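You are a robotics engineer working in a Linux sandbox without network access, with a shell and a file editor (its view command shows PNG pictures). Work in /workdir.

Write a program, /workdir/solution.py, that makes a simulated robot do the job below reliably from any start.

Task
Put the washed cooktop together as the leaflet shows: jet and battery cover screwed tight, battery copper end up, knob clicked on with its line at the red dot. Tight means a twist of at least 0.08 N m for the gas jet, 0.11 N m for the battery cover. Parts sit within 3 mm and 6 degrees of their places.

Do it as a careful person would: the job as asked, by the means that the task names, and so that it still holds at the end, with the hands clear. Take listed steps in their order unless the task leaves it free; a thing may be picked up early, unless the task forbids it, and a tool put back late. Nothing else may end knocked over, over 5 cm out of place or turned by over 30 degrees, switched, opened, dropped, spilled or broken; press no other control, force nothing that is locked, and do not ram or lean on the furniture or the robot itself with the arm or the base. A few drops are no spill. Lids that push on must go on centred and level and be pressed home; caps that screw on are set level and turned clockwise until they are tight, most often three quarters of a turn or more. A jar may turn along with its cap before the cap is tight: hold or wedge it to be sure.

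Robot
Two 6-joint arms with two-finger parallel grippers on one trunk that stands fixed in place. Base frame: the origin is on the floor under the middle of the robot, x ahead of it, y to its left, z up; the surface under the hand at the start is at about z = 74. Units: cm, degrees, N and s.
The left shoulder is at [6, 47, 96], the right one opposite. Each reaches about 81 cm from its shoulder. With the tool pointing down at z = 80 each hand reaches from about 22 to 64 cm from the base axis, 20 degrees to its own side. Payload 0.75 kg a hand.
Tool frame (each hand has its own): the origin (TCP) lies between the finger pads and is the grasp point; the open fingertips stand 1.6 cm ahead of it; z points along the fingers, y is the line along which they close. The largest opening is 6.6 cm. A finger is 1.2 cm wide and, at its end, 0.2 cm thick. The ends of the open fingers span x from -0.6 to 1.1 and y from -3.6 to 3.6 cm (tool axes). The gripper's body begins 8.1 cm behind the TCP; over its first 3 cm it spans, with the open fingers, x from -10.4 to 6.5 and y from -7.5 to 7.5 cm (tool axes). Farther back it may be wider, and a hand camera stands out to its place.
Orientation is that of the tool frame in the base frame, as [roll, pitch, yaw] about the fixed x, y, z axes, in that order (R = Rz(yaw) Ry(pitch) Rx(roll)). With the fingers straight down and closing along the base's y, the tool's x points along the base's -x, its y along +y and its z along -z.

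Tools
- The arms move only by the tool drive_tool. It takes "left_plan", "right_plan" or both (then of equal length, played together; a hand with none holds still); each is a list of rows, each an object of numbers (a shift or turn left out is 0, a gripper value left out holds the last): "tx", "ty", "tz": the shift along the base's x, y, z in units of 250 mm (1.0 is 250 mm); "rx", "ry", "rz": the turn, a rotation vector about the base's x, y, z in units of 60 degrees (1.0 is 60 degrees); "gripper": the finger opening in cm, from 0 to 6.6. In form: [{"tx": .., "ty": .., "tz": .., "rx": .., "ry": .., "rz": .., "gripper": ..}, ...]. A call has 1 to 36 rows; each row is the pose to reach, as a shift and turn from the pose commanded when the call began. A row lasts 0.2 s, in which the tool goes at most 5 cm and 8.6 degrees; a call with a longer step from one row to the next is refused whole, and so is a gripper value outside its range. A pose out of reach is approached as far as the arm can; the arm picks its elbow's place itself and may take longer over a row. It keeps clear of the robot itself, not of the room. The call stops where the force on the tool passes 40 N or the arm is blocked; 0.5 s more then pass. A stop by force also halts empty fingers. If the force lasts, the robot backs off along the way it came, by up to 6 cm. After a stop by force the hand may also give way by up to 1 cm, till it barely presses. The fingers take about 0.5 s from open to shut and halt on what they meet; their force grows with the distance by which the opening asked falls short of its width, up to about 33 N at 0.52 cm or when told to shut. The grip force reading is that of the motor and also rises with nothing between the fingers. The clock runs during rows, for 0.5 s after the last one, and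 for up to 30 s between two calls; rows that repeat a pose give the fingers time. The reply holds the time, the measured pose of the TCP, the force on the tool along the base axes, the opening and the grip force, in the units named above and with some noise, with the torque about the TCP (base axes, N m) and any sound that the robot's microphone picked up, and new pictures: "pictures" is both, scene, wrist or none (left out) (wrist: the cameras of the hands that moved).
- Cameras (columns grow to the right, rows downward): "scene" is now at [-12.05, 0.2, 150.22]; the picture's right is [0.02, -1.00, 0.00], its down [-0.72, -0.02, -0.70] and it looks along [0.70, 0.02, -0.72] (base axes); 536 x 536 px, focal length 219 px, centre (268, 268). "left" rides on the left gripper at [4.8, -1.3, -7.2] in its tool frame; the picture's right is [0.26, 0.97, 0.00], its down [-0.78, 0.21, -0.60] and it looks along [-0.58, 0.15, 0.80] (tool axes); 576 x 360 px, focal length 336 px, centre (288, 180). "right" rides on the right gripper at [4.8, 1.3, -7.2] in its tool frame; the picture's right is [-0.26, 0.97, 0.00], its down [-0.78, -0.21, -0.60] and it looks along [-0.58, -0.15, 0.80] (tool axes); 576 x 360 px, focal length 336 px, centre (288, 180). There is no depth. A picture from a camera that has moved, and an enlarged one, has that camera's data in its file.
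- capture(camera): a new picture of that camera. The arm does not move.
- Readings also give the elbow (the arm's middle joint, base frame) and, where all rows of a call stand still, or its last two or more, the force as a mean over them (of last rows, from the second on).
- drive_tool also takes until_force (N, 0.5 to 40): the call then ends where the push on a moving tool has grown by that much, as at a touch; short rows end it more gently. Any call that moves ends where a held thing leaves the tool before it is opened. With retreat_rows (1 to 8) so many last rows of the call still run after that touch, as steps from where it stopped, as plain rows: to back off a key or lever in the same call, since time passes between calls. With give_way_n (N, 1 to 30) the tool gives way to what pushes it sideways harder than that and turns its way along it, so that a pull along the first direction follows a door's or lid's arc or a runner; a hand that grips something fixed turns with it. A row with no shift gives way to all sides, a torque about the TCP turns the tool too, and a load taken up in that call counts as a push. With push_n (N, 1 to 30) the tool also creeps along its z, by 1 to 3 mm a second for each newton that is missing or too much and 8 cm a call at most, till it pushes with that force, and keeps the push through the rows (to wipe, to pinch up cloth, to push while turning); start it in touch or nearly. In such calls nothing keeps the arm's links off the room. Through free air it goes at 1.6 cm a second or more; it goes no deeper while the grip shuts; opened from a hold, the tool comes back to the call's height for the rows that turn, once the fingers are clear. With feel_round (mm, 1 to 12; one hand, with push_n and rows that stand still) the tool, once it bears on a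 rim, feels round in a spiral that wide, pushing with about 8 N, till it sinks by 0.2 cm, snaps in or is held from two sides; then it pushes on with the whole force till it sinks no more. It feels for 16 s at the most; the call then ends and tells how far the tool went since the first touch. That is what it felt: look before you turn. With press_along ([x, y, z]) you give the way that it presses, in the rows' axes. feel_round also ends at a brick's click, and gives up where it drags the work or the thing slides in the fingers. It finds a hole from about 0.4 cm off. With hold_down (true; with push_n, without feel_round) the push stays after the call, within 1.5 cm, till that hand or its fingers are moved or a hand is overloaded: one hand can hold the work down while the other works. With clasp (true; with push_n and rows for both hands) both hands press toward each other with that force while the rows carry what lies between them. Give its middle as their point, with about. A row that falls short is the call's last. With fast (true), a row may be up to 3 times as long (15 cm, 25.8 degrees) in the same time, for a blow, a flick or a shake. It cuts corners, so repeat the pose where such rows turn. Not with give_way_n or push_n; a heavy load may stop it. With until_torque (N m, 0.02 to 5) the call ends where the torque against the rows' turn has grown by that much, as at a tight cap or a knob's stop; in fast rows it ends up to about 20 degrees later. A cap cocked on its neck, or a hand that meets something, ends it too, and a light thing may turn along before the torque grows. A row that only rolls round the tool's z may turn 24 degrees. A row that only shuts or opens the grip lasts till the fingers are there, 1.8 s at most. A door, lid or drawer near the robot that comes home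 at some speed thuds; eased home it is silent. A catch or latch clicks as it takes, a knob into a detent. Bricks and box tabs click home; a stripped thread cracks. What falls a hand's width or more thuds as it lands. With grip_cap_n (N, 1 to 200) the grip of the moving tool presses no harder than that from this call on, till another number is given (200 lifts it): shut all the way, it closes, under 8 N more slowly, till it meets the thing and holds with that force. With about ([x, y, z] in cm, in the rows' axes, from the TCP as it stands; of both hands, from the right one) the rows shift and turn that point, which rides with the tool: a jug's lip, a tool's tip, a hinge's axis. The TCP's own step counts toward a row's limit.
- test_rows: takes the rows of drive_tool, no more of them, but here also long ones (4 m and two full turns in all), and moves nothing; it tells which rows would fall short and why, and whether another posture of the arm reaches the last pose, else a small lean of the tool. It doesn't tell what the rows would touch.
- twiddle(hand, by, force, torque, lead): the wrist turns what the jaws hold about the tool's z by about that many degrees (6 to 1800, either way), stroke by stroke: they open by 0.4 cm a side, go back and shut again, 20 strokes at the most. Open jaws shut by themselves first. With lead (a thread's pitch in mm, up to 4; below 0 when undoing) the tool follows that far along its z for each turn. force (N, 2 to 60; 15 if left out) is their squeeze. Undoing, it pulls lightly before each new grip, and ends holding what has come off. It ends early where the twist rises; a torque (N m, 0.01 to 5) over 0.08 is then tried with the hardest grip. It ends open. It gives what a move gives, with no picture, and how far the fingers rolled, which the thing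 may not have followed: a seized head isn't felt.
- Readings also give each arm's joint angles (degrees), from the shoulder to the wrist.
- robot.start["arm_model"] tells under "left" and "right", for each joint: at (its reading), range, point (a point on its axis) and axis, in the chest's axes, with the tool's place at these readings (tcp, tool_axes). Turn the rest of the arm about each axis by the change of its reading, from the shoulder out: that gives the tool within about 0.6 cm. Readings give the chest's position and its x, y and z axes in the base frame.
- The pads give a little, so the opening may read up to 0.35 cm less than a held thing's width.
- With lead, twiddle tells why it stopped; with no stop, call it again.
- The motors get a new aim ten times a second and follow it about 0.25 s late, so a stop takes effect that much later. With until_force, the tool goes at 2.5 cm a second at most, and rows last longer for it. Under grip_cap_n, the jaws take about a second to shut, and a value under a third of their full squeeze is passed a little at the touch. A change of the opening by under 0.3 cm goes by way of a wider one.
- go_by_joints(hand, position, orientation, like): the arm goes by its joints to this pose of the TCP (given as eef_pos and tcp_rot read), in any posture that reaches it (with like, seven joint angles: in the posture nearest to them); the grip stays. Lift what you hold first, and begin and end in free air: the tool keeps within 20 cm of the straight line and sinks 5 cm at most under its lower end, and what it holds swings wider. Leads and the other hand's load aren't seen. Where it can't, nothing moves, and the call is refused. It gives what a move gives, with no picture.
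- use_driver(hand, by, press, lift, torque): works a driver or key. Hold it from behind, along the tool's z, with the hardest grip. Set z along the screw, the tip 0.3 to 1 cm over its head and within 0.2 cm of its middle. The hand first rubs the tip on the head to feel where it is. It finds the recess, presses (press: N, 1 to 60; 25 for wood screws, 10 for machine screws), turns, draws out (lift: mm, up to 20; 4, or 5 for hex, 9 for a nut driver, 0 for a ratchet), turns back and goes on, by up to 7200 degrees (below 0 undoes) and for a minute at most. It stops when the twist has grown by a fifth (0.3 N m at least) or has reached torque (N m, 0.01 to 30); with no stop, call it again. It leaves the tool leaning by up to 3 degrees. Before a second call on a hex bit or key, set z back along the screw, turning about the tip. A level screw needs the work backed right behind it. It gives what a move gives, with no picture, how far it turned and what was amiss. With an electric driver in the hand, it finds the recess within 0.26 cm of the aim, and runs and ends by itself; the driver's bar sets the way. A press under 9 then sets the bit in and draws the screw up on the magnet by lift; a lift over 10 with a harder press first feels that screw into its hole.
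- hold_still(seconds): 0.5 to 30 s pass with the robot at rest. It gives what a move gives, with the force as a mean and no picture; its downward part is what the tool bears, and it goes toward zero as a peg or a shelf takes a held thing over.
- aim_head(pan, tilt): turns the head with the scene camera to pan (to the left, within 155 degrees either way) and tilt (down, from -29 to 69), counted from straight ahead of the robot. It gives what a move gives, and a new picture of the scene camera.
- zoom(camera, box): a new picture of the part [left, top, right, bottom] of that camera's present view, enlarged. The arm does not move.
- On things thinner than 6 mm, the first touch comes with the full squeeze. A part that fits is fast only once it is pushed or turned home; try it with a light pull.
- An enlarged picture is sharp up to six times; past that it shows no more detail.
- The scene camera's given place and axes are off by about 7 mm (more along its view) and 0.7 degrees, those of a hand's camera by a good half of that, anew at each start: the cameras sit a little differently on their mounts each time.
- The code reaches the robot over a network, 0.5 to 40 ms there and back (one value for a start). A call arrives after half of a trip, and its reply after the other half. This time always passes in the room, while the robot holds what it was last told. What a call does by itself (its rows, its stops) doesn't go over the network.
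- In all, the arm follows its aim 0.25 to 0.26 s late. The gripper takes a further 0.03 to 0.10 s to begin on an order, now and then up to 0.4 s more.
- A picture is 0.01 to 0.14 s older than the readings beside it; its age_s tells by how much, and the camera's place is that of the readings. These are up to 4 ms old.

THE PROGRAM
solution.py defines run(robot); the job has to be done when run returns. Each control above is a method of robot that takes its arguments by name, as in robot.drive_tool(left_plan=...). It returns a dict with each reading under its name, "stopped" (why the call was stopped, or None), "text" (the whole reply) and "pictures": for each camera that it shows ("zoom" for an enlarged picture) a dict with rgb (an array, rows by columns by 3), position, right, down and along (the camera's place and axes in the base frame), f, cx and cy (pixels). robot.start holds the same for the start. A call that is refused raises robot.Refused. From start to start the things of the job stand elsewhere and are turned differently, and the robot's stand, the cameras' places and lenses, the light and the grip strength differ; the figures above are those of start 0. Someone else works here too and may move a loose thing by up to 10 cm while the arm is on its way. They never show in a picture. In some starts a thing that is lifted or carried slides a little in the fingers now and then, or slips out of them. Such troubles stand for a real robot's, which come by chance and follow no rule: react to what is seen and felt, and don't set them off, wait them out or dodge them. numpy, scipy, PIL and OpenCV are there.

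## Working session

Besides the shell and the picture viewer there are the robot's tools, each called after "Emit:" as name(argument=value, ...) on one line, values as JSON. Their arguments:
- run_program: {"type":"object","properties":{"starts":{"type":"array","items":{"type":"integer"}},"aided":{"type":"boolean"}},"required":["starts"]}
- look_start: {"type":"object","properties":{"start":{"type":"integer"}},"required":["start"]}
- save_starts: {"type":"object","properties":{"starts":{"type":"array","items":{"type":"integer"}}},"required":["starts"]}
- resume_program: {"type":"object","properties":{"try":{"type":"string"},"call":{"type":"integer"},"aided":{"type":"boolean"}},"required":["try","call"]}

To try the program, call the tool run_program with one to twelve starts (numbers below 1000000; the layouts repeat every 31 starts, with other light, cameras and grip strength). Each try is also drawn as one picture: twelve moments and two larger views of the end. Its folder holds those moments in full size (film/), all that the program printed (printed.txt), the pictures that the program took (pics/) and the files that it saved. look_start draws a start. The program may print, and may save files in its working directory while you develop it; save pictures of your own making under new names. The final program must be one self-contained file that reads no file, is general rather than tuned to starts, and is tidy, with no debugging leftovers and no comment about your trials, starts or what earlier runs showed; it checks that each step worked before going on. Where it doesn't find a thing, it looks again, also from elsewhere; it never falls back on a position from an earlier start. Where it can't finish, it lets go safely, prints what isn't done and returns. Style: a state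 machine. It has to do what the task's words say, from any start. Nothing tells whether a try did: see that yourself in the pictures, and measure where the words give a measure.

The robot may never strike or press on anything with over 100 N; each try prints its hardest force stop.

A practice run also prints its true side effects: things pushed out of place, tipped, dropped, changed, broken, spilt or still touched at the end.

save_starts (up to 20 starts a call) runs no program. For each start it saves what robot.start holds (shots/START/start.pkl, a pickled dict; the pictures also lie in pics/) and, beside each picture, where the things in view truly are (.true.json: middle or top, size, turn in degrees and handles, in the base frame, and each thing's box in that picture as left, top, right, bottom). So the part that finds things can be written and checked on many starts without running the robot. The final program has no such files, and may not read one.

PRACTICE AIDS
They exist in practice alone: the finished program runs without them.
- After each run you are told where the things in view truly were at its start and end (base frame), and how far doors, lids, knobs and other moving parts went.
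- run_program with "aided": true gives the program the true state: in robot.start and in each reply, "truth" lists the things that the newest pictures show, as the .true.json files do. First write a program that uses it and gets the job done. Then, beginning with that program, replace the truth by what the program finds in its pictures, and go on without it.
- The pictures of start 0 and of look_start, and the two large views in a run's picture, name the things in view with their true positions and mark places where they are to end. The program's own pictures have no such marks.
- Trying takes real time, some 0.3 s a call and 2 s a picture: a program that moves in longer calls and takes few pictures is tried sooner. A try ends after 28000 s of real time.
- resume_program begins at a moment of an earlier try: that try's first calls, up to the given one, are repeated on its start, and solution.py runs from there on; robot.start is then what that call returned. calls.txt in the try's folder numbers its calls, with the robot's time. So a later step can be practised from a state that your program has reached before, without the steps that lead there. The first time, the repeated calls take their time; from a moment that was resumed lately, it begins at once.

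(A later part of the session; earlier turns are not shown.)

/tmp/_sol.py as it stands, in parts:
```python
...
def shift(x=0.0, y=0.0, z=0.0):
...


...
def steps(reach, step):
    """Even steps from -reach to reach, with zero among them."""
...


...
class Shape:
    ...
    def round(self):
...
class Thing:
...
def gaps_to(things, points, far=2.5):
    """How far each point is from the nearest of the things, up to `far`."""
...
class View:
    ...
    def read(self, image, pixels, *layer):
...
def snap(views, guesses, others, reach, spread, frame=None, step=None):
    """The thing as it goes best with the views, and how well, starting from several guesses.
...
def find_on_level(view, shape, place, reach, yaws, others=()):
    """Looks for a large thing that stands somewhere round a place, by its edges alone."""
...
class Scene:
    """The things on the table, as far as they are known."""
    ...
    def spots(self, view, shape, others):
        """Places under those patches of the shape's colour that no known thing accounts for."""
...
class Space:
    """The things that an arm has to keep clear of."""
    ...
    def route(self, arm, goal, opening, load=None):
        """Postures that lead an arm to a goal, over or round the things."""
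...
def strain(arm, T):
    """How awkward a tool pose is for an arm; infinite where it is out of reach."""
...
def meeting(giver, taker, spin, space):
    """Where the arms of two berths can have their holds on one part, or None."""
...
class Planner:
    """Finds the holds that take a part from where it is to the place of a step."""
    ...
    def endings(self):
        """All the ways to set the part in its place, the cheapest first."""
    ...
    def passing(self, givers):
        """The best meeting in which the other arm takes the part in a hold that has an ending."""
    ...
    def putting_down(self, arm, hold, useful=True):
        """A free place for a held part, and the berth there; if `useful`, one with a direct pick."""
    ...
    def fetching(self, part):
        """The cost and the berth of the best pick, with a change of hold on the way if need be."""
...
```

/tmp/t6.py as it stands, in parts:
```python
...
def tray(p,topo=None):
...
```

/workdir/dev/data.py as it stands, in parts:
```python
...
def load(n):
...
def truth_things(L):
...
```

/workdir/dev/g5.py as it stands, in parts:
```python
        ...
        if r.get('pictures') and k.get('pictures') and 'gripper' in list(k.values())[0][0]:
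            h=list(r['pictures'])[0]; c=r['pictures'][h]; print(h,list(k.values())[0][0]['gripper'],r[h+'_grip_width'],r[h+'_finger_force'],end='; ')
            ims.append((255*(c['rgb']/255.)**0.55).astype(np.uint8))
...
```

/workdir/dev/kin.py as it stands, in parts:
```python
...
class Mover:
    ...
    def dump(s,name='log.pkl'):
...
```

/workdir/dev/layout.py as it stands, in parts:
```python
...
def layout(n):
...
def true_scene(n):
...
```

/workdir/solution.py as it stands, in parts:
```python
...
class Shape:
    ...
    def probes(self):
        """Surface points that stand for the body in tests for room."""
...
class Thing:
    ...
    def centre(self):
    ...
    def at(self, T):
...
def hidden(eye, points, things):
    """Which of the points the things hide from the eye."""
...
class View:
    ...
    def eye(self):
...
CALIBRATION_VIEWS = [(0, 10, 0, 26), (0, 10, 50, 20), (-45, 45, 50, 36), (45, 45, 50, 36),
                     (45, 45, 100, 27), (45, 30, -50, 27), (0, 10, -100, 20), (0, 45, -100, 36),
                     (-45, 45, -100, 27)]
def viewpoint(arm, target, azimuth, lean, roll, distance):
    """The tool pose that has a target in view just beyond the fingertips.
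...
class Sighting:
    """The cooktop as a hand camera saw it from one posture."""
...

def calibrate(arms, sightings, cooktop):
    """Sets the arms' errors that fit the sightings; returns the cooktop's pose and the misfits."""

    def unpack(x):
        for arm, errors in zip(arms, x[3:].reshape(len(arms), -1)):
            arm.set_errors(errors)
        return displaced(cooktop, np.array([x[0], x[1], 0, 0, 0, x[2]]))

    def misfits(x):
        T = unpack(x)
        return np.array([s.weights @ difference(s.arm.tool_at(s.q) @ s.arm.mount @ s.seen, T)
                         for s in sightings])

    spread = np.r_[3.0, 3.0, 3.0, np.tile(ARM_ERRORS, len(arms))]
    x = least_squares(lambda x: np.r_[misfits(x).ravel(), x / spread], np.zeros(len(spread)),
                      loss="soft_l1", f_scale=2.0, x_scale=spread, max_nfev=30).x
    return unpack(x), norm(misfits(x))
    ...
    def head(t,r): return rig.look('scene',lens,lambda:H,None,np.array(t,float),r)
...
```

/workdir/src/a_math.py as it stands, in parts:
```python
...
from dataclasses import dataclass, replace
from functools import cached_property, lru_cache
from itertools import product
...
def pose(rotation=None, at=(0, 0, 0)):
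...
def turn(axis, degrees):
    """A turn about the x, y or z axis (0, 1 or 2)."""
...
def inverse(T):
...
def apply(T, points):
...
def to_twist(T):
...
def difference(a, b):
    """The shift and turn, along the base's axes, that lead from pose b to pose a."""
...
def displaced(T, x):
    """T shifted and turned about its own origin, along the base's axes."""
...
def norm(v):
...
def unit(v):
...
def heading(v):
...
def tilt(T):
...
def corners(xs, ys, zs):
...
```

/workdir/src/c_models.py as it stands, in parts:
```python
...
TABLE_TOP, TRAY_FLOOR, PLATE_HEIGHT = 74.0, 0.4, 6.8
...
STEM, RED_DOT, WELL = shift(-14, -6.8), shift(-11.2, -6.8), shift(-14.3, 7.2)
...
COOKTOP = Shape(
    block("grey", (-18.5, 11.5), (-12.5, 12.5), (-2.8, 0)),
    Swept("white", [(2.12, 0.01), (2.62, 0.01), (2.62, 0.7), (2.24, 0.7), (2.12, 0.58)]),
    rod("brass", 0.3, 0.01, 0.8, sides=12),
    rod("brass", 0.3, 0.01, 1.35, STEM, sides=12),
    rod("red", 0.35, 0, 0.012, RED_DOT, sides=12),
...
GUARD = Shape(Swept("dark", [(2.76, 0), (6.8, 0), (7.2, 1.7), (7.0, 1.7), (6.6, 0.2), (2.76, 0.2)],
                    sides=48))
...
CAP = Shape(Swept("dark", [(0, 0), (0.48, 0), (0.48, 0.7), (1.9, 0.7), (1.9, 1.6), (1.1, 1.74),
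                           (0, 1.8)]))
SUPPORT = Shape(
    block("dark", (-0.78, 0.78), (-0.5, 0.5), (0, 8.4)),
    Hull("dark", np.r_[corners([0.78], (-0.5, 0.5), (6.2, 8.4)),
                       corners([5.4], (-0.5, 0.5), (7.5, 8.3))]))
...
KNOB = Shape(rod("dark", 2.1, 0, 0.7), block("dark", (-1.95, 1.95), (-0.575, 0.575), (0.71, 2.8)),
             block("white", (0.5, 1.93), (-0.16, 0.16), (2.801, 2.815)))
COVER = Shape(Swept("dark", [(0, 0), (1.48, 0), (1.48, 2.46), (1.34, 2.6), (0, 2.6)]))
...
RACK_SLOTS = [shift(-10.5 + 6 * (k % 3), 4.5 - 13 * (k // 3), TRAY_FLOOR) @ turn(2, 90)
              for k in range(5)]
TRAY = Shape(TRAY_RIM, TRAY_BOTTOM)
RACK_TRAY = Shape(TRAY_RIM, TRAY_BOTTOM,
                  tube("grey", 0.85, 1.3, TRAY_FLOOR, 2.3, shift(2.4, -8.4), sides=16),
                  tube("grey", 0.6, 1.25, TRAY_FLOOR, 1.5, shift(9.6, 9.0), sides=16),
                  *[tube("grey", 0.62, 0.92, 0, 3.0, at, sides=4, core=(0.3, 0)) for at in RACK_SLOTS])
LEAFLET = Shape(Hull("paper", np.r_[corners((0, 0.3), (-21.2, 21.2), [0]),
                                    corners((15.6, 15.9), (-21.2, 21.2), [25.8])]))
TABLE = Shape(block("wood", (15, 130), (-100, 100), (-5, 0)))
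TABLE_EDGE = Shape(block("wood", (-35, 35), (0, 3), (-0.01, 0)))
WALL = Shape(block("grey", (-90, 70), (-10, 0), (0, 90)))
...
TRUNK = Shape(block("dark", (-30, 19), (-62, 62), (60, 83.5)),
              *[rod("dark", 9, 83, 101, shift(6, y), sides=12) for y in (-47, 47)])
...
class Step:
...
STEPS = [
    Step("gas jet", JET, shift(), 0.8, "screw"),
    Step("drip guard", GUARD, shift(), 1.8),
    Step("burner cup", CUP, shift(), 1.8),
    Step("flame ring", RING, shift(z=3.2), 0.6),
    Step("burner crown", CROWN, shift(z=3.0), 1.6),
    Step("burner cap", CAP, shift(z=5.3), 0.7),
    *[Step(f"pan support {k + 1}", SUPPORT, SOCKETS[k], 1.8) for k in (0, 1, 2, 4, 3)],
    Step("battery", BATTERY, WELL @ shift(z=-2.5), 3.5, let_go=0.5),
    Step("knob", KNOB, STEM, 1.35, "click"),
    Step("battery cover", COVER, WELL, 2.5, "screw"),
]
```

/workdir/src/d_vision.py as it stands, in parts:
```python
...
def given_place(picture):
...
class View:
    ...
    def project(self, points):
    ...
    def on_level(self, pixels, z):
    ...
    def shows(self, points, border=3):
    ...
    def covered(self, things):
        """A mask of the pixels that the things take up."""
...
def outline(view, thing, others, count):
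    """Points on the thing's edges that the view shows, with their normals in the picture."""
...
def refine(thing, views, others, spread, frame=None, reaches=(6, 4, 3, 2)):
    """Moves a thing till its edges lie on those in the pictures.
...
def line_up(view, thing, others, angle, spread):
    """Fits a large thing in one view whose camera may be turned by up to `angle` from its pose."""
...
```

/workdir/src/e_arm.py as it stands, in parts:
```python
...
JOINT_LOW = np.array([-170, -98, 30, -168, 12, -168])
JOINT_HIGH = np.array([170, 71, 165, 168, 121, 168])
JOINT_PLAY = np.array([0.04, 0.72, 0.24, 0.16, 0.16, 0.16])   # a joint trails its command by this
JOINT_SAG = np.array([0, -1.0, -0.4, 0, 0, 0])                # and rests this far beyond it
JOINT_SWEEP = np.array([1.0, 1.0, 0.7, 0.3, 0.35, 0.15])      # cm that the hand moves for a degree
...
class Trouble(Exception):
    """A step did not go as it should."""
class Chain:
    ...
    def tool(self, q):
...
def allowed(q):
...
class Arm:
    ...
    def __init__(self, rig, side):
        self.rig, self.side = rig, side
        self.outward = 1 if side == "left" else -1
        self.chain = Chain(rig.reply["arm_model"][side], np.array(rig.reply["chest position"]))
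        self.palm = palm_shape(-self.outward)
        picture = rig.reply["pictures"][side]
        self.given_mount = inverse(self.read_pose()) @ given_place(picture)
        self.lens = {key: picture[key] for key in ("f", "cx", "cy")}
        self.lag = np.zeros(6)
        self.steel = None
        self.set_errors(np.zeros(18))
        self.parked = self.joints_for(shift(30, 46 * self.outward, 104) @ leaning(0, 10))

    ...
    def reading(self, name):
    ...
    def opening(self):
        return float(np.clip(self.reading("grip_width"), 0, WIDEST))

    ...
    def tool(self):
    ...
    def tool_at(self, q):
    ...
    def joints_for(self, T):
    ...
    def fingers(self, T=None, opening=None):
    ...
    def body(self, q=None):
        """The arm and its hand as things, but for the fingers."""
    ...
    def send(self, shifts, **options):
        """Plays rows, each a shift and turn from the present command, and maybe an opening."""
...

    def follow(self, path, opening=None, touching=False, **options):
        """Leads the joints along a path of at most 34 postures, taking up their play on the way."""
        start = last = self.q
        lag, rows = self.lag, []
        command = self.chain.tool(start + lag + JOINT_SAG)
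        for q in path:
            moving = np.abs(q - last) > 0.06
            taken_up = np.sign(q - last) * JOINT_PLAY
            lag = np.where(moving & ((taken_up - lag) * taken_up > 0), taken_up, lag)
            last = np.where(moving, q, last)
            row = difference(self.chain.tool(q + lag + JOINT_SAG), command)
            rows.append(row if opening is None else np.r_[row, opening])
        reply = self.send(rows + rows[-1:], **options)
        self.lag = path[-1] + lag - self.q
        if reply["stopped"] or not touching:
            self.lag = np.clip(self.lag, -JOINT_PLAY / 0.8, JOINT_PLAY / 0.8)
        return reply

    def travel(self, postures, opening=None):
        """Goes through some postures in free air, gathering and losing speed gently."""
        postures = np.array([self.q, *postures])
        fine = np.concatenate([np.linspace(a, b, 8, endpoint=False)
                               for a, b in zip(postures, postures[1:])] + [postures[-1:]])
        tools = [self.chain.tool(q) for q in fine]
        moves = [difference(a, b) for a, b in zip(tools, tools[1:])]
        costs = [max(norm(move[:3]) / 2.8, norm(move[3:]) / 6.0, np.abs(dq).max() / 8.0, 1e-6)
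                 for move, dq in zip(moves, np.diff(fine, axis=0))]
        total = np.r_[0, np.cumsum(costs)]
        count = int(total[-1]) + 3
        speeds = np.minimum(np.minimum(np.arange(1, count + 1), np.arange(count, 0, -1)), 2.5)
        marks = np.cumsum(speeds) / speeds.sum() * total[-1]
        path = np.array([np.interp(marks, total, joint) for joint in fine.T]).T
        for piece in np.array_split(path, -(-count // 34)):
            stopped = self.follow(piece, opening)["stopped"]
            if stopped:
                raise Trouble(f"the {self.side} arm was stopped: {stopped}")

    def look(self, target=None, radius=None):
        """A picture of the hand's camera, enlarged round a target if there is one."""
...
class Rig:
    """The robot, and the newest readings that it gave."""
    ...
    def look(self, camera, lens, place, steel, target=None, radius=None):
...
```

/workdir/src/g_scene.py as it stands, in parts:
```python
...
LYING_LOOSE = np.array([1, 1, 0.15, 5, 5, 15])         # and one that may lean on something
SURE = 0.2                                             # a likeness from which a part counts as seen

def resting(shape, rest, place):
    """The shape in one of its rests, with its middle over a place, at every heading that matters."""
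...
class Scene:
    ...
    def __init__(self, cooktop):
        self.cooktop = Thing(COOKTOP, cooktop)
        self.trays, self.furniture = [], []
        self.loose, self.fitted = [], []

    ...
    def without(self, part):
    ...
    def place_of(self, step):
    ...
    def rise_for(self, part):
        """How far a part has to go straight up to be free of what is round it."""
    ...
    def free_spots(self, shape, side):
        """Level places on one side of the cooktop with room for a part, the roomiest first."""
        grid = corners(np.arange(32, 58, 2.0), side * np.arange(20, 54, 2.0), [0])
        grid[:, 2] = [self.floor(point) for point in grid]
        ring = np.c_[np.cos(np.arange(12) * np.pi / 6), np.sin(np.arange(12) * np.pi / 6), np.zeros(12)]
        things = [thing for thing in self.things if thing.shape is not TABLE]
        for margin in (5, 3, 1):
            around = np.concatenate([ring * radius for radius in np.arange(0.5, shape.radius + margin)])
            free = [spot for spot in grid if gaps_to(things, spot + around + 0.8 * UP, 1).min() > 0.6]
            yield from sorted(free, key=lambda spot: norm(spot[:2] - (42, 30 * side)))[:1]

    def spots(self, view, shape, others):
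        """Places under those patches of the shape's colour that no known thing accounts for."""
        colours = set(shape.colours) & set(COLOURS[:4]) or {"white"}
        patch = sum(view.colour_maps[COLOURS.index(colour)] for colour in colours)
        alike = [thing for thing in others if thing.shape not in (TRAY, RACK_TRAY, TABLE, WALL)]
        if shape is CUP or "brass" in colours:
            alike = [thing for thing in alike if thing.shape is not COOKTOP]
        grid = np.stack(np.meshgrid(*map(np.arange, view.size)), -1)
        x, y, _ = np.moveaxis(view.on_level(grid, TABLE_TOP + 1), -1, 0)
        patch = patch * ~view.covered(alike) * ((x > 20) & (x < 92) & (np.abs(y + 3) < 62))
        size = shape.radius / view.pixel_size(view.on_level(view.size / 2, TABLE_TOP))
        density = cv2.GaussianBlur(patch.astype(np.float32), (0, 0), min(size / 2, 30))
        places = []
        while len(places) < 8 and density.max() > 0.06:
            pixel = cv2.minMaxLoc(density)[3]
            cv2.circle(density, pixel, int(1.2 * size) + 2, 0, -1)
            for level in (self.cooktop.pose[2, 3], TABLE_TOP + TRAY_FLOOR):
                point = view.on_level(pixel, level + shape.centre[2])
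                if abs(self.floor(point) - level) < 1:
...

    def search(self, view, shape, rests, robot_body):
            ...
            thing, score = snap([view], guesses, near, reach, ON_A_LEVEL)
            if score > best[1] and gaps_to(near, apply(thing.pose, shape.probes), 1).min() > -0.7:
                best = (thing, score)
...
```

```bash
cd /workdir && sed -i 's/JOINT_HIGH = np.array(\[170, 71,/JOINT_HIGH = np.array([170, 69.8,/' src/e_arm.py
cat > /tmp/t9.py <<'E'
exec(open('/workdir/dev/data.py').read())
for n in (1,30,3):
    L=load(n); sc=Scene(L['W']); hv=L['hv']
    for v,S,y in((hv[2],TRAY,30),(hv[3],RACK_TRAY,-32)):
        f=find_on_level(v,S,shift(L['W'][0,3]-3,L['W'][1,3]+y,74),(12,10),steps(15,2.5),sc.things); sc.trays.append(Thing(S,f.pose))
    TT=truth_things(L); sc.loose=[t for _,t in TT if t.shape is GUARD]; tr=[t for _,t in TT if t.shape is COVER][0]
    print(n,tr.centre,np.array(sc.spots(hv[2],COVER,sc.things+[Thing(TRUNK,np.eye(4))])).round(0).tolist())
    th,s=snap([hv[2]],[tr],sc.things,(1.5,1.5,0),ON_A_LEVEL); print(th.centre,s,gaps_to(sc.things,th.probes,1).min())
E
python3 /tmp/t9.py
```

```text
1 [42.7 44.2 75.7] [[25.0, 47.0, 74.0], [25.0, 29.0, 74.0], [26.0, 33.0, 74.0], [25.0, 19.0, 74.0], [25.0, 43.0, 74.0], [25.0, 5.0, 74.0], [25.0, 2.0, 74.0], [25.0, 7.0, 74.0]]
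[42.27 44.89 75.7 ] 0.5847889184951782 -0.00019420090812050095
30 [35.8 27.5 75.7] [[25.0, 3.0, 74.0], [26.0, 47.0, 74.0], [26.0, 18.0, 74.0], [26.0, 5.0, 74.0], [26.0, 43.0, 74.0], [26.0, 20.0, 74.0], [26.0, 29.0, 74.0], [26.0, 16.0, 74.0]]
[36.22 27.77 75.7 ] 0.5873830318450928 7.309454809101279e-05
3 [38.1 20.1 75.7] [[26.0, 47.0, 74.0], [26.0, 32.0, 74.0], [26.0, 7.0, 74.0], [26.0, 44.0, 74.0], [25.0, 1.0, 74.0], [25.0, 5.0, 74.0], [26.0, 30.0, 74.0], [26.0, 34.0, 74.0]]
[38.26 20.34 75.7 ] 0.6127183437347412 5.5382869936670964e-05
```

```bash
cd /workdir && python3 - <<'E'
p='src/e_arm.py'; s=open(p).read()
old=s[s.index('    def follow(self'):s.index('    def travel(self')]
new='''    def follow(self, path, opening=None, pushing=False, **options):
        """Leads the joints along at most 34 postures, taking up their play on the way.

        With `pushing`, the command stays as far ahead of the arm as it has got by now.
        """
        start = last = self.q
        command = self.chain.tool(start + self.lag + JOINT_SAG)
        lag, rows = self.lag if pushing else np.clip(self.lag, -1.25 * JOINT_PLAY, 1.25 * JOINT_PLAY), []
        for q in path:
            moving = np.abs(q - last) > 0.06
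            taken_up = np.sign(q - last) * JOINT_PLAY
            lag = np.where(moving & ((taken_up - lag) * taken_up > 0), taken_up, lag)
            last = np.where(moving, q, last)
            row = difference(self.chain.tool(q + lag + JOINT_SAG), command)
            rows.append(row if opening is None else np.r_[row, opening])
        reply = self.send(rows + rows[-1:], **options)
        self.lag = path[-1] + lag - self.q
        if reply["stopped"] or not pushing:
            self.lag = np.clip(self.lag, -1.25 * JOINT_PLAY, 1.25 * JOINT_PLAY)
        return reply["stopped"]

    def free_move(self, path, opening=None):
        stopped = self.follow(path, opening)
        if stopped:
            raise Trouble(f"the {self.side} arm was stopped: {stopped}")

'''
s=s.replace(old,new)
s=s.replace('''            stopped = self.follow(piece, opening)["stopped"]
            if stopped:
                raise Trouble(f"the {self.side} arm was stopped: {stopped}")
''','''            self.free_move(piece, opening)

    def slide(self, goal, step=0.7):
        """Takes the tool straight to a pose nearby."""
        start = self.tool
        move = difference(goal, start)
        count = min(int(max(norm(move[:3]) / step, norm(move[3:]) / 3)) + 1, 34)
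        self.free_move([self.joints_for(displaced(start, move * (k + 1) / count)) for k in range(count)])

    def nudge(self, goal, tip, gains=(0.7, 0.7, 0.9), pushing=False):
        """One move that brings a frame which rides on the tool nearer to its goal."""
        error = difference(goal, self.tool @ tip)
        error *= np.r_[gains, [0.7 * (norm(error[3:]) > 0.7)] * 3]
        q = self.joints_for(displaced(self.tool @ tip, error) @ inverse(tip))
        stopped = self.follow([q], pushing=pushing)
        if stopped:
            raise Trouble(f"the {self.side} arm was stopped: {stopped}")

    def settle(self, goal, tip=np.eye(4), within=0.08):
        """Corrects the arm's sag and play till a frame that rides on the tool is at its goal."""
        if norm(difference(goal, self.tool @ tip) / (0.8, 0.8, 0.8, 4, 4, 4)) > 1:
            self.slide(goal @ inverse(tip))
        for attempt in range(8):
            error = difference(goal, self.tool @ tip) / within / (1, 1, 1.5, 20, 20, 20)
            if norm(error) < 1 + 0.1 * attempt:
                break
            self.nudge(goal, tip)

    def lower(self, goal, tip, step=0.3, give=0.9):
        """Lowers a frame that rides on the tool to its goal, till the arm falls short by `give`.

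        Returns how far over the goal it stays.
        """
        short, above = 0.0, (self.tool @ tip)[2, 3] - goal[2, 3]
        while above > 0.06 and short < give:
            down = min(above + 0.03, step) if short < 0.15 else 0.25
            self.nudge(shift(z=above - down) @ goal, tip, (0.6, 0.6, 1), pushing=True)
            above, before = (self.tool @ tip)[2, 3] - goal[2, 3], above
            short = 0.0 if before - above > 0.5 * down else short + down - (before - above)
        return above

    def grip(self, opening, force=200):
        self.send([[0, 0, 0, 0, 0, 0, opening]] * 2, grip_cap_n=force)
''')
open(p,'w').write(s)

p='src/d_vision.py'; s=open(p).read()
s+='''

def register(view, landmark, others, point):
    """Corrects a view's pose by a known thing that it shows round a point; tells how well that went."""
    fit = refine(landmark, [view], others, [0.15, 0.15, 0.15, 0.3, 0.3, 0.3], pose(at=point))
    view.place = landmark.pose @ inverse(fit.pose) @ view.place
    return fit.agreement


def plate_colour(view, cooktop, others):
    points = apply(cooktop, corners(np.linspace(-17, 10, 14), np.linspace(-11, 11, 12), [0.02]))
    points = points[view.shows(points)]
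    return np.median(view.read(view.smooth, view.project(points[~hidden(view.eye, points, others)])), 0)
'''
open(p,'w').write(s)

p='src/g_scene.py'; s=open(p).read()
s=s.replace('''        x, y, _ = np.moveaxis(view.on_level(grid, TABLE_TOP + 1), -1, 0)
        patch = patch * ~view.covered(alike) * ((x > 20) & (x < 92) & (np.abs(y + 3) < 62))''','''        x, y, _ = np.moveaxis(apply(inverse(self.cooktop.pose), view.on_level(grid, TABLE_TOP)), -1, 0)
        patch = patch * ~view.covered(alike) * ((x > -23.5) & (x < 40) & (np.abs(y) < 62))''')
s=s.replace('''grid = corners(np.arange(32, 58, 2.0), side * np.arange(20, 54, 2.0), [0])''','''grid = apply(self.cooktop.pose, corners(np.arange(-16, 9, 2), side * np.arange(20, 54, 2), [0]))''')
s=s.replace('''SURE = 0.2      ''','''SURE = 0.22     ''')
s=s.replace('''        self.trays, self.furniture = [], []''','''        self.trays = []
        self.furniture = [Thing(TABLE, shift(z=TABLE_TOP)), Thing(TRUNK, np.eye(4))]''')
s=s.replace('apply(thing.pose, shape.probes), 1)','thing.probes, 1)')
s+='''
    def find_furniture(self, wide, left, right):
        """Finds the trays, the leaflet and the wall in the head's views."""
        on_table = shift(z=-PLATE_HEIGHT) @ self.cooktop.pose
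        self.trays, self.furniture = [], self.furniture[:2]
        for view, shape, y in ((left, TRAY, 31), (right, RACK_TRAY, -31)):
            fit = find_on_level(view, shape, on_table @ shift(-4, y), (12, 10), steps(15, 2.5), self.things)
            self.trays += [Thing(shape, fit.pose)] if fit.agreement > 0.4 else []
        fit = find_on_level(wide, LEAFLET, on_table @ shift(24), (14, 14), steps(24, 2), self.things)
        self.furniture += [Thing(LEAFLET, fit.pose)] if fit.agreement > 0.6 else []
        fit = find_on_level(wide, TABLE_EDGE, on_table @ shift(15, -66), (0, 12), steps(9, 1), self.things)
        self.furniture += [Thing(WALL, fit.pose @ shift(y=3))] if fit.agreement > 0.4 else []

    def find_racked(self, view):
        """Adds the pan supports that stand in their rack."""
        racks = [tray.pose for tray in self.trays if tray.shape is RACK_TRAY]
        guesses = [Thing(SUPPORT, rack @ slot) for rack, slot in product(racks, RACK_SLOTS)]
        for guess in guesses:
            others = self.things + [other for other in guesses if other is not guess]
            part, score = snap([view], [guess], others, (0.4, 0.4, 0), (0.3, 0.3, 0.01, 1, 1, 2), step=0.3)
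            self.loose += [part] if score > 0.3 else []

    def find_parts(self, views, wanted, robot_body, upset):
        """Adds what the views show of the wanted shapes, the clearest first; `upset` allows any rest."""

        def search(shape):
            rests = [rest for rest in shape.rests if upset or tilt(rest) < 40]
            return max((self.search(view, shape, rests, robot_body) for view in views),
                       key=lambda match: match[1])

        wanted = list(wanted)
        for shapes in ([GUARD], set(wanted) - {GUARD}):
            matches = {shape: search(shape) for shape in shapes if shape in wanted}
            while matches:
                shape = max(matches, key=lambda shape: matches[shape][1])
                part, score = matches.pop(shape)
                if score < SURE:
                    break
                if gaps_to(self.loose, part.probes, 1).min() > -0.2:
                    self.loose.append(part)
                    wanted.remove(shape)
                if shape in wanted:
                    matches[shape] = search(shape)
'''
open(p,'w').write(s)
p='src/c_models.py'; s=open(p).read()
s=s.replace("for k in (0, 1, 2, 4, 3)]","for k in (0, 1, 4, 2, 3)]")
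s=s.replace('''    Step("battery cover", COVER, WELL, 2.5, "screw"),''','''    Step("battery cover", COVER, WELL, 2.5, "screw"),''')
open(p,'w').write(s)
p='src/a_math.py'; s=open(p).read()
s=s.replace("from functools import","from enum import Enum, auto\nfrom functools import")
s+='''

def uprighted(T, like):
    """The pose `like`, turned about its own z to where it is nearest to T."""
    M = inverse(like) @ T
    return like @ turn(2, heading([M[0, 0] + M[1, 1], M[1, 0] - M[0, 1]]))
'''
open(p,'w').write(s)
E
cat > src/i_job.py <<'E'


# ---------------------------------------------------------------- looking from a hand

def vantage(arm, thing, space, blockers, eyes):
    """A posture from which an arm sees a thing well, and from another side than some eyes do."""
    points, ranked = thing.probes[::len(thing.probes) // 40 + 1], []
    rays = [unit(thing.centre - eye) for eye in eyes]
    for way in product((-60, -30, 0, 30, 60), (-25, -10, 5, 20, 35), (0, -60, 60), (19, 25, 31)):
        T = viewpoint(arm, thing.centre, *way)
        cost = strain(arm, T)
        if cost < np.inf:
            q, eye = arm.joints_for(T), (T @ arm.mount)[:3, 3]
            apart = min([norm(np.cross(ray, unit(thing.centre - eye))) for ray in rays], default=0)
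            trip = norm((q - arm.q) * JOINT_SWEEP)
            ranked.append((0.2 * cost + way[3] / 60 + trip / 300 - min(apart, 0.85), q, eye))
    best = (np.inf, None)
    for cost, q, eye in sorted(ranked, key=lambda entry: entry[0]):
        if cost < best[0]:
            cost += 1.5 * hidden(eye, points, blockers).mean()
        if cost < best[0]:
            bodies = arm.fingers(arm.tool_at(q)) + arm.body(q)[:2]
            best = (cost, q) if all(space.gap(body, 3) > 2.5 for body in bodies) else best
    return best[1]


def in_hand(views, part, tool, others):
    """A held part as the views show it, where it may have slid or swung between the fingers."""
    pinch = tool @ shift(PAD_MIDDLE, 0, 0.8)
    spread = (0.4, 0.15, 0.4, 4, 8, 3)
    found = snap(views, [part], others, (0.4, 0.2, 0.4), spread, pinch, 0.2)
    if found[1] < 0.45:
        swung = [part.at(pinch @ turn(1, angle) @ inverse(pinch) @ part.pose) for angle in steps(48, 6)]
        found = max(found, snap(views, swung, others, (1.5, 0.25, 1.5), spread, pinch, 0.25),
                    key=lambda match: match[1])
    return found


def misplacement(part, place):
    """How far a part is from a place: sideways, upwards, and by what angle."""
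    place = uprighted(part.pose, place) if part.shape.round else place
    error = difference(part.pose, place)
    return norm(error[:2]), error[2], norm(error[3:])


# ---------------------------------------------------------------- the job

class State(Enum):
    CALIBRATE = auto()
    SURVEY = auto()
    CHOOSE = auto()
    PICK = auto()
    CARRY = auto()
    HAND_OVER = auto()
    PUT_DOWN = auto()
    ALIGN = auto()
    INSERT = auto()
    SCREW = auto()
    CLICK = auto()
    CHECK = auto()
    RECOVER = auto()
    FINISH = auto()


class Job:
    """The state machine. Each state is the method of its name, and returns the next state."""

    def __init__(self, robot):
        self.rig = Rig(robot)
        picture = robot.start["pictures"]["scene"]
        self.head, self.head_steel = given_place(picture), None
        self.head_lens = {key: picture[key] for key in ("f", "cx", "cy")}
        self.scene, self.planner = None, None
        self.todo = list(STEPS)
        self.part = None        # the loose part that is being fetched
        self.berth = None       # the arm, hold and pose of the grasp in progress
        self.load = None        # the held part, in the tool's frame
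        self.troubles = 0

    def run(self):
        state = State.CALIBRATE
        while state:
            try:
                state = getattr(self, state.name.lower())()
            except Trouble as trouble:
                print(f"{state.name.lower()}: {trouble}")
                self.troubles += 1
                state = State.RECOVER if self.troubles < 8 else State.FINISH if self.troubles < 10 else None

    @property
    def step(self):
        return self.todo[0]

    @property
    def arm(self):
        return self.berth.arm

    @property
    def held(self):
        return self.load.at(self.arm.tool @ self.load.pose)

    # ------------------------------------------------------------ moving and looking

    def robot_body(self, arms=None):
        return [body for arm in arms or self.rig.arms for body in arm.fingers() + arm.body()]

    def space_for(self, arm):
        held = [self.held] if self.load and arm is not self.arm else []
        return Space(self.scene.things + self.robot_body([self.rig.other(arm)]) + held)

    def go(self, arm, q, opening=None):
        load = self.load if self.load and arm is self.arm else None
        width = max(arm.opening, opening or 0)
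        arm.travel(self.space_for(arm).route(arm, q, width, load), opening)

    def park(self, arm):
        if np.abs(arm.q - arm.parked).max() > 4:
            self.go(arm, arm.parked)

    def head_view(self, target, radius):
        return self.rig.look("scene", self.head_lens, lambda: self.head, self.head_steel, target, radius)

    def watch(self, arm, thing, eyes, radius):
        """A view of a thing by a free hand, which goes to where it sees well; none if it cannot."""
        blockers = self.scene.without(thing) + self.robot_body([self.rig.other(arm)])
        q = vantage(arm, thing, self.space_for(arm), blockers, eyes)
        if q is None:
            return []
        self.go(arm, q)
        return [arm.look(thing.centre, radius)]

    def second_looks(self, part, count):
        """Views of a part by the working hand and by the other one, set right by the cooktop."""
        radius, other = part.shape.radius + 6, self.rig.other(self.arm)
        views, hands = [self.arm.look()], [self.robot_body()]
        for _ in range(count):
            views += self.watch(other, part, [view.eye for view in views], radius)
            hands.append(self.robot_body())
        if not count:
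            views.append(other.look(part.centre, radius))
        for view, hand in zip(views, hands + hands):
            register(view, self.scene.cooktop, self.scene.fitted + [part] + hand, part.centre)
        return views

    # ------------------------------------------------------------ states

    def calibrate(self):
        """Finds the cooktop, and learns each arm's errors by looking at it from many postures."""
        for arm in self.rig.arms:
            arm.travel([arm.parked])
        view = self.head_view(np.array([48, -2, 81]), 26)
        fit = find_on_level(view, COOKTOP, shift(50, 0, TABLE_TOP + PLATE_HEIGHT), (16, 14), steps(9, 3))
        self.scene, sightings = Scene(fit.pose), []
        raised = np.array([0, -7, 0, 0, 0, 0])
        for arm in self.rig.arms:
            colours = []
            for way in CALIBRATION_VIEWS:
                q = arm.joints_for(viewpoint(arm, apply(self.scene.cooktop.pose, [-6, 0, 0]), *way))
                if not allowed(q):
                    continue
                arm.travel([arm.q + raised, q + raised, q])
                seen = arm.look()
                found = line_up(seen, self.scene.cooktop, arm.fingers(), 10 if len(colours) < 3 else 5,
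                                (3, 3, 3, 5, 5, 5))
                if found.agreement > 0.6:
                    weights = np.linalg.cholesky(found.information + 1e-6 * np.eye(6)).T
                    sightings.append(Sighting(arm, arm.q, inverse(seen.place) @ found.pose, weights))
                    colours.append(plate_colour(seen, found.pose, arm.fingers()))
                    self.scene = Scene(calibrate(self.rig.arms, sightings, fit.pose)[0])
            arm.travel([arm.q + raised, arm.parked])
            if len(colours) < 4:
                raise Trouble(f"the {arm.side} hand does not find the cooktop")
            arm.steel = np.median(colours, 0)
        found = line_up(view, self.scene.cooktop, [], 2.5, np.ones(6))
        self.head = self.scene.cooktop.pose @ inverse(found.pose) @ self.head
        self.head_steel = plate_colour(view, found.pose, [])
        return State.SURVEY

    def missing(self):
        shapes = [step.shape for step in self.todo]
        for part in self.scene.loose:
            if part.shape in shapes:
                shapes.remove(part.shape)
        return shapes

    def survey(self):
        """Finds all loose parts: with the head, then with the hands, then in any position."""
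        scene = self.scene
        for arm in self.rig.arms:
            self.park(arm)
        wide, *views = [self.head_view(apply(scene.cooktop.pose, (x, y, -6)), radius) for x, y, radius in
                        ((5, 0, 70), (-4, 34, 28), (-7, -35, 24), (14, -34, 24), (0, 0, 26))]
        scene.loose = []
        scene.find_furniture(wide, *views[:2])
        scene.find_racked(views[1])
        looks = [(views, self.robot_body())]
        scene.find_parts(views, self.missing(), looks[0][1], upset=False)
        for arm, x, y in [(arm, *at) for at in ((-6, 24), (-6, 42), (12, 42), (12, 24))
                          for arm in self.rig.arms[::-1]]:
            if self.missing():
                spot = Thing(GUARD, scene.cooktop.pose @ shift(x, y * arm.outward, -PLATE_HEIGHT + 3))
                looks.append((self.watch(arm, spot, [self.head[:3, 3]], None), self.robot_body()))
                if looks[-1][0]:
                    scene.find_parts(looks[-1][0], self.missing(), looks[-1][1], upset=False)
        for views, robot_body in looks:
            if views:
                scene.find_parts(views, self.missing(), robot_body, upset=True)
        return State.CHOOSE

    def choose(self):
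        """Takes the part for the next step that is easiest to fetch, and looks at it closely."""
        if not self.todo:
            return State.FINISH
        scene = self.scene
        parts = [part for part in scene.loose if part.shape is self.step.shape]
        if not parts:
            raise Trouble(f"the {self.step.name} is not to be seen")
        self.planner = Planner(self.rig, scene, self.step)
        part = min(parts, key=lambda part: self.planner.fetching(part)[0]) if parts[1:] else parts[0]
        arm = self.rig.left if part.centre[1] > 0 else self.rig.right
        self.park(self.rig.other(arm))
        views = []
        for _ in range(2):
            views += self.watch(arm, part, [view.eye for view in views], part.shape.radius + 3)
        guesses = [part]
        if part.shape in (CAP, KNOB):
            floor = np.r_[part.centre[:2], scene.floor(part.centre)]
            rests = [rest for rest in part.shape.rests if tilt(rest) < 40]
            guesses += [guess for rest in rests for guess in resting(part.shape, rest, floor)]
        seen, score = snap(views, guesses, scene.without(part) + arm.fingers(), (1, 1, 0.3), LYING_LOOSE)
        if score < SURE:
            raise Trouble(f"the {self.step.name} is not where it was")
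        scene.loose[scene.loose.index(part)] = self.part = seen
        self.berth = self.planner.fetching(seen)[1]
        if not self.berth:
            raise Trouble(f"there is no way to take hold of the {self.step.name}")
        return State.PICK

    def close_in(self, berth, part, others):
        """Brings the open hand to a part, by what its camera shows on the way, and shuts it."""
        arm, relative = berth.arm, inverse(part.pose) @ berth.tool
        back = pose(at=berth.away * BACK_OFF)
        self.go(arm, arm.joints_for(back @ berth.tool), berth.hold.opening)
        arm.settle(back @ berth.tool, within=0.3)
        seen, score = snap([arm.look()], [part], others + arm.fingers(), (0.5, 0.5, 0), (.3, .3, .05, 1, 1, 2))
        if score < SURE:
            raise Trouble(f"the {self.step.name} is not where it was")
        goal = (uprighted(part.pose, seen.pose) if part.shape.round else seen.pose) @ relative
        arm.settle(pose(at=berth.away * 1.8) @ goal, within=0.2)
        arm.settle(goal, within=0.1)
        arm.grip(0)
        if abs(arm.opening + 0.15 - berth.hold.pinch.width) > 0.45:
            arm.grip(berth.hold.opening)
            arm.slide(back @ goal)
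            raise Trouble(f"the fingers did not get the {self.step.name}")

    def pick(self):
        self.park(self.rig.other(self.arm))
        self.close_in(self.berth, self.part, self.scene.without(self.part))
        self.scene.loose.remove(self.part)
        self.load = Thing(self.part.shape, inverse(self.berth.hold.tool))
        self.arm.slide(shift(z=self.scene.rise_for(self.part) + 0.5) @ self.arm.tool, 0.5)
        return State.CARRY

    def carry(self):
        """Takes the held part to over its place, or to a change of hold."""
        placing = self.planner.placing(self.arm, self.berth.hold)
        if not placing or placing.cost > self.planner.endings[0].cost + HAND_OVER + 1.5:
            self.meeting = self.planner.passing([replace(self.berth, cost=0)])
            if self.meeting and (not placing or self.meeting.cost < placing.cost):
                return State.HAND_OVER
        if not placing:
            return State.PUT_DOWN
        self.berth = placing
        self.park(self.rig.other(self.arm))
        over = shift(z=self.step.hover - self.step.let_go) @ placing.tool
        self.go(self.arm, self.arm.joints_for(shift(z=1.8) @ over))
        self.arm.settle(shift(z=0.6) @ over, within=0.3)
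        return State.ALIGN

    def hand_over(self):
        giving, taking = self.meeting.giving, self.meeting.taking
        self.park(taking.arm)
        self.go(giving.arm, giving.arm.joints_for(giving.tool))
        giving.arm.settle(giving.tool, within=0.3)
        self.go(taking.arm, taking.arm.joints_for(taking.tool @ shift(z=-8)), taking.hold.opening)
        self.measure_load([arm.look() for arm in self.rig.arms])
        part = self.held
        spin = turn(2, 0)
        planned = taking.tool @ inverse(taking.hold.tool)
        place = uprighted(planned, part.pose) if part.shape.round else part.pose
        taking = replace(taking, tool=place @ taking.hold.tool)
        self.close_in(taking, part, self.robot_body([giving.arm]))
        giving.arm.grip(giving.hold.opening)
        self.berth, self.load = taking, Thing(part.shape, inverse(taking.hold.tool))
        giving.arm.slide(giving.arm.tool @ shift(z=-6))
        return State.CARRY

    def measure_load(self, views):
        if self.arm.opening < self.berth.hold.pinch.width - 0.7:
            self.load = None
            raise Trouble(f"the {self.step.name} has slipped out")
        part, score = in_hand(views, self.held, self.arm.tool, self.scene.things + self.robot_body())
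        if score < SURE:
            raise Trouble(f"the {self.step.name} is not to be seen in the hand")
        place = uprighted(self.held.pose, part.pose) if part.shape.round else part.pose
        self.load = part.at(inverse(self.arm.tool) @ place)

    def goal(self, height):
        """The pose that the held part is to have at a height over its place."""
        place = self.scene.place_of(self.step) @ shift(z=height)
        return uprighted(self.held.pose, place) if self.step.shape.round else place

    def align(self):
        """Measures where the held part is over its place, and sets it straight."""
        for looks in (2, 0, 0):
            self.measure_load(self.second_looks(self.held, looks))
            aside, _, angle = misplacement(self.held, self.goal(0))
            self.arm.settle(self.goal(self.step.hover), self.load.pose, 0.06)
            if aside < 0.4 and angle < 3:
                break
        return State.INSERT

    def insert(self):
        step, arm = self.step, self.arm
        above = arm.lower(self.goal(step.let_go), self.load.pose)
        if step.fastening:
            return State.SCREW if step.fastening == "screw" else State.CLICK
        if above > 0.3:
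            arm.slide(shift(z=step.hover - above) @ arm.tool, 0.4)
            self.troubles += 1
            if self.troubles < 6:
                return State.ALIGN
            raise Trouble(f"the {step.name} does not go in")
        return State.CHECK

    def release(self):
        """Opens the hand and backs away; returns the part where it was left."""
        arm, part = self.arm, self.held
        arm.follow([arm.q])
        arm.grip(self.berth.hold.opening)
        self.load = None
        arm.slide(pose(at=self.berth.away * (BACK_OFF + 0.5)) @ arm.tool)
        return part

    def check(self):
        """Lets go, and measures whether the part sits in its place."""
        scene, place = self.scene, self.goal(0)
        left = self.release()
        views = self.second_looks(left.at(place), 0)
        part, score = snap(views, [left, left.at(place)], scene.things + self.robot_body(),
                           (0.3, 0.3, 0.6), (0.3, 0.3, 0.4, 4, 4, 4), step=0.15)
        aside, above, angle = misplacement(part, place)
        if score < SURE:
            raise Trouble(f"the {self.step.name} is not to be seen in its place")
        if aside > 0.25 or above > 0.2 or angle > 5:
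            scene.loose.append(part)
            self.troubles += 1
            return State.CHOOSE
        scene.fitted.append(part)
        self.todo.pop(0)
        self.troubles = 0
        return State.CHOOSE

    def screw(self):
        return State.CHECK

    def click(self):
        return State.CHECK

    def put_down(self):
        _, part, berth = self.planner.putting_down(self.arm, self.berth.hold)
        if not part:
            _, part, berth = self.planner.putting_down(self.arm, self.berth.hold, useful=False)
        if not part:
            raise Trouble(f"there is no place to put the {self.step.name} down")
        self.berth, arm = berth, self.arm
        self.park(self.rig.other(arm))
        self.go(arm, arm.joints_for(shift(z=3) @ berth.tool))
        self.measure_load([arm.look()])
        place = uprighted(self.held.pose, part.pose) if part.shape.round else part.pose
        arm.settle(shift(z=1.5) @ place, self.load.pose, 0.2)
        arm.lower(place, self.load.pose, give=0.6)
        self.scene.loose.append(self.release())
        return State.CHOOSE

    def recover(self):
        if self.load and self.arm.opening > self.berth.hold.pinch.width - 0.7:
            return State.CARRY
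        self.load = None
        return State.SURVEY if self.head_steel is not None else State.CALIBRATE

    def finish(self):
        for arm in self.rig.arms:
            self.park(arm)
        if self.todo:
            print("Not done:", ", ".join(step.name for step in self.todo))


def run(robot):
    Job(robot).run()
E
cat > exp/trace.py <<'E'


import time as _time, pickle as _pickle, traceback as _tb, os as _os
np.set_printoptions(precision=2,suppress=True,linewidth=220)
_J={}; _F=open('trace.txt','w') if __name__!='__dev__' else None
_NM={id(v):k.lower() for k,v in list(globals().items()) if isinstance(v,Shape)}
def LOG(*a):
    j=_J.get('j'); print('%6.1f'%(j.rig.reply['time'] if j else 0),*[round(float(x),2) if isinstance(x,float) else x for x in a],file=_F,flush=True)
def _draw(view,things,others=()):
    im=(255*(np.clip(view.rgb,0,255)/255.)**.7).astype(np.uint8)
    for i,t in enumerate(things):
        P,_=outline(view,t,[o for o in list(things)+list(others) if o is not t],120)
        for p in view.project(P): im[max(int(p[1])-1,0):int(p[1])+1,int(p[0])]=((0,255,0),(255,0,255),(0,255,255))[min(i,2)]
    return im
def SAVE(tag,views,things,others=()):
    _J['n']=_J.get('n',0)+1; name='o%03d_%s.jpg'%(_J['n'],tag)
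    ims=[_draw(v,things,others) for v in views]; ims=[cv2.resize(i,(i.shape[1]*360//i.shape[0],360)) for i in ims]
    if ims: cv2.imwrite(name,np.hstack(ims)[...,::-1],[cv2.IMWRITE_JPEG_QUALITY,88])
    return name
_snap=snap
def snap(views,guesses,others,*a,**k):
    r=_snap(views,guesses,others,*a,**k); j=_J['j']
    if _J.get('state') not in('survey',):
        t=r[0]; nm=SAVE(_J['state']+'_'+_NM[id(t.shape)],views,[t,j.scene.cooktop],others); g=guesses[0]
        LOG('  snap',nm,'score',r[1],'moved',difference(uprighted(g.pose,t.pose) if t.shape.round else t.pose,g.pose),'at',t.centre,'tilt',tilt(t.pose))
        if _J.get('dump'): _pickle.dump(dict(views=[dict(rgb=v.rgb.astype(np.uint8),f=v.f,cx=v.middle[0],cy=v.middle[1],place=v.place,steel=v.steel) for v in views],guesses=[g.pose for g in guesses],shape=_NM[id(t.shape)],found=t.pose,W=j.scene.cooktop.pose,things=[(_NM[id(o.shape)],o.pose) for o in others if id(o.shape) in _NM],hands=[(a.side,a.tool,a.opening,a.q) for a in j.rig.arms]),open(nm[:-4]+'.pkl','wb'))
    return r
_register=register
def register(view,*a):
    p=view.place; r=_register(view,*a); D=view.place@inverse(p); LOG('  reg',r,apply(D,a[2])-a[2]); return r
def _wrap(cls,name,after):
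    f=getattr(cls,name)
    def g(self,*a,**k):
        t=self.rig.reply['time']; r=f(self,*a,**k); after(self,r,self.rig.reply['time']-t,*a,**k); return r
    setattr(cls,name,g)
def _settled(s,r,dt,goal,tip=np.eye(4),within=.08):
    if within<.15: LOG('  settle',s.side,difference(s.tool@tip,goal),'dt',dt)
_wrap(Arm,'settle',_settled)
_wrap(Arm,'grip',lambda s,r,dt,o,*a,**k:LOG('  grip',s.side,o,'->',s.reading('grip_width'),s.reading('finger_force'),s.rig.reply.get('sound') or ''))
def _nudged(s,r,dt,goal,tip,gains=None,pushing=False):
    if pushing: j=_J['j']; LOG('   push',difference(s.tool@tip,goal),'h',(s.tool@tip)[2,3]-j.scene.place_of(j.step)[2,3],'F',np.array(s.reading('force')),s.rig.reply.get('sound') or '')
_wrap(Arm,'nudge',_nudged)
def _called(self,control,**k):
    r=_call(self,control,**k)
    if r.get('stopped'): LOG('  STOP',r['stopped'])
    for l in r['text'].split('\n'):
        if 'sound' in l.lower() or 'heard' in l.lower(): LOG('  SOUND',l)
    return r
_call=Rig.call; Rig.call=_called
def _state(name):
    f=getattr(Job,name)
    def g(self):
        _J['j']=self; _J['state']=name; t=_time.process_time()
        b=self.berth; LOG(name.upper(),self.todo[0].name if self.todo else '',*(['%s pinch%d lean%d az%d cost%.1f'%(b.arm.side,PINCHES[b.hold.shape].index(b.hold.pinch),180-tilt(b.tool),heading(b.tool[:,2]),b.cost)] if b and name in('pick','align') else []))
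        try: r=f(self)
        except Trouble as e: LOG('TROUBLE',e); raise
        if name=='survey': LOG('  found',[(_NM[id(p.shape)],p.centre.round(1).tolist(),int(tilt(p.pose))) for p in self.scene.loose],'missing',[_NM[id(s)] for s in self.missing()],'furn',[(_NM[id(p.shape)],p.pose[:2,3].round(1).tolist()) for p in self.scene.trays+self.scene.furniture[2:]])
        if name=='calibrate': LOG('  W',to_twist(self.scene.cooktop.pose))
        if _time.process_time()-t>8: LOG('  cpu',_time.process_time()-t)
        return r
    setattr(Job,name,g)
def trace_states():
    for s in State: _state(s.name.lower())
E
cat > exp/x1.py <<'E'
_J['dump']=1
STEPS[:]=STEPS[1:11]
trace_states()
E
cat build.sh; ./build.sh exp/trace.py exp/x1.py && python3 -c "
import ast;ast.parse(open('/workdir/solution.py').read())"; python3 -m pyflakes solution.py 2>&1 | head
```

```text
#!/bin/bash
cd /workdir; cat src/*.py "$@" > solution.py; python3 -c "import ast;ast.parse(open('/workdir/solution.py').read())"; wc -l solution.py
1954 solution.py
python3.13: No module named pyflakes
```

Emit:
run_program(starts=[4])

```text
start 4: the program ran to its end; ended at 617 s after 396 calls; force stops 0; side effects: gr cap is still touched; picture: runs/013_start4/film.png
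truly, at the start (base frame, cm): single-burner cooktop middle [43.0, -1.5, 78.3], turned -89.0 degrees; drip guard middle [50.6, 34.5, 75.2], turned -90.0 degrees; burner cup middle [33.0, 20.2, 76.3], turned 28.0 degrees; flame ring middle [37.1, 40.1, 75.1], turned 176.0 degrees; burner crown middle [42.9, 20.5, 75.9], turned -87.0 degrees; burner cap middle [53.8, -45.0, 75.4], turned 129.0 degrees; pan support finger middle [33.4, -25.8, 78.6], turned -88.0 degrees; pan support finger middle [39.4, -25.6, 78.6], turned -88.0 degrees; pan support finger middle [45.4, -25.3, 78.6], turned -88.0 degrees; pan support finger middle [34.0, -38.8, 78.6], turned -88.0 degrees; pan support finger middle [40.0, -38.6, 78.6], turned -88.0 degrees; igniter battery middle [46.1, -37.3, 76.9], turned -51.0 degrees; gas jet middle [71.0, -37.9, 75.0], turned 167.0 degrees; battery cover middle [39.3, 47.9, 75.3], turned 137.0 degrees; gas knob middle [51.7, -31.8, 75.8], turned -82.0 degrees; cream parts tray middle [44.6, 29.0, 74.8], turned -90.0 degrees
truly, at the end (base frame, cm): single-burner cooktop middle [43.0, -1.5, 78.3], turned -89.0 degrees; drip guard middle [45.6, -1.6, 81.6], turned 154.0 degrees; burner cup middle [45.6, -1.3, 82.7], turned -41.0 degrees; flame ring middle [45.6, -1.4, 84.7], turned 57.0 degrees; burner crown middle [45.6, -1.3, 85.3], turned -56.0 degrees; burner cap middle [29.7, -46.2, 103.5], turned 121.0 degrees; pan support finger middle [33.3, -25.6, 78.6], turned -87.0 degrees; pan support finger middle [39.3, -25.3, 78.6], turned -87.0 degrees; pan support finger middle [45.3, -25.0, 78.6], turned -87.0 degrees; pan support finger middle [33.9, -38.6, 78.6], turned -87.0 degrees; pan support finger middle [39.9, -38.3, 78.6], turned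 -87.0 degrees; igniter battery middle [46.1, -36.9, 76.9], turned -51.0 degrees; gas jet middle [71.0, -37.9, 75.0], turned 167.0 degrees; battery cover middle [39.3, 47.9, 75.3], turned 137.0 degrees; gas knob middle [51.6, -31.4, 75.8], turned -82.0 degrees; cream parts tray middle [44.1, -31.9, 75.7], turned -87.0 degrees
insert: the burner cap does not go in
insert: the burner cap does not go in
Not done: burner cap, pan support 1, pan support 2, pan support 5, pan support 3, pan support 4
```

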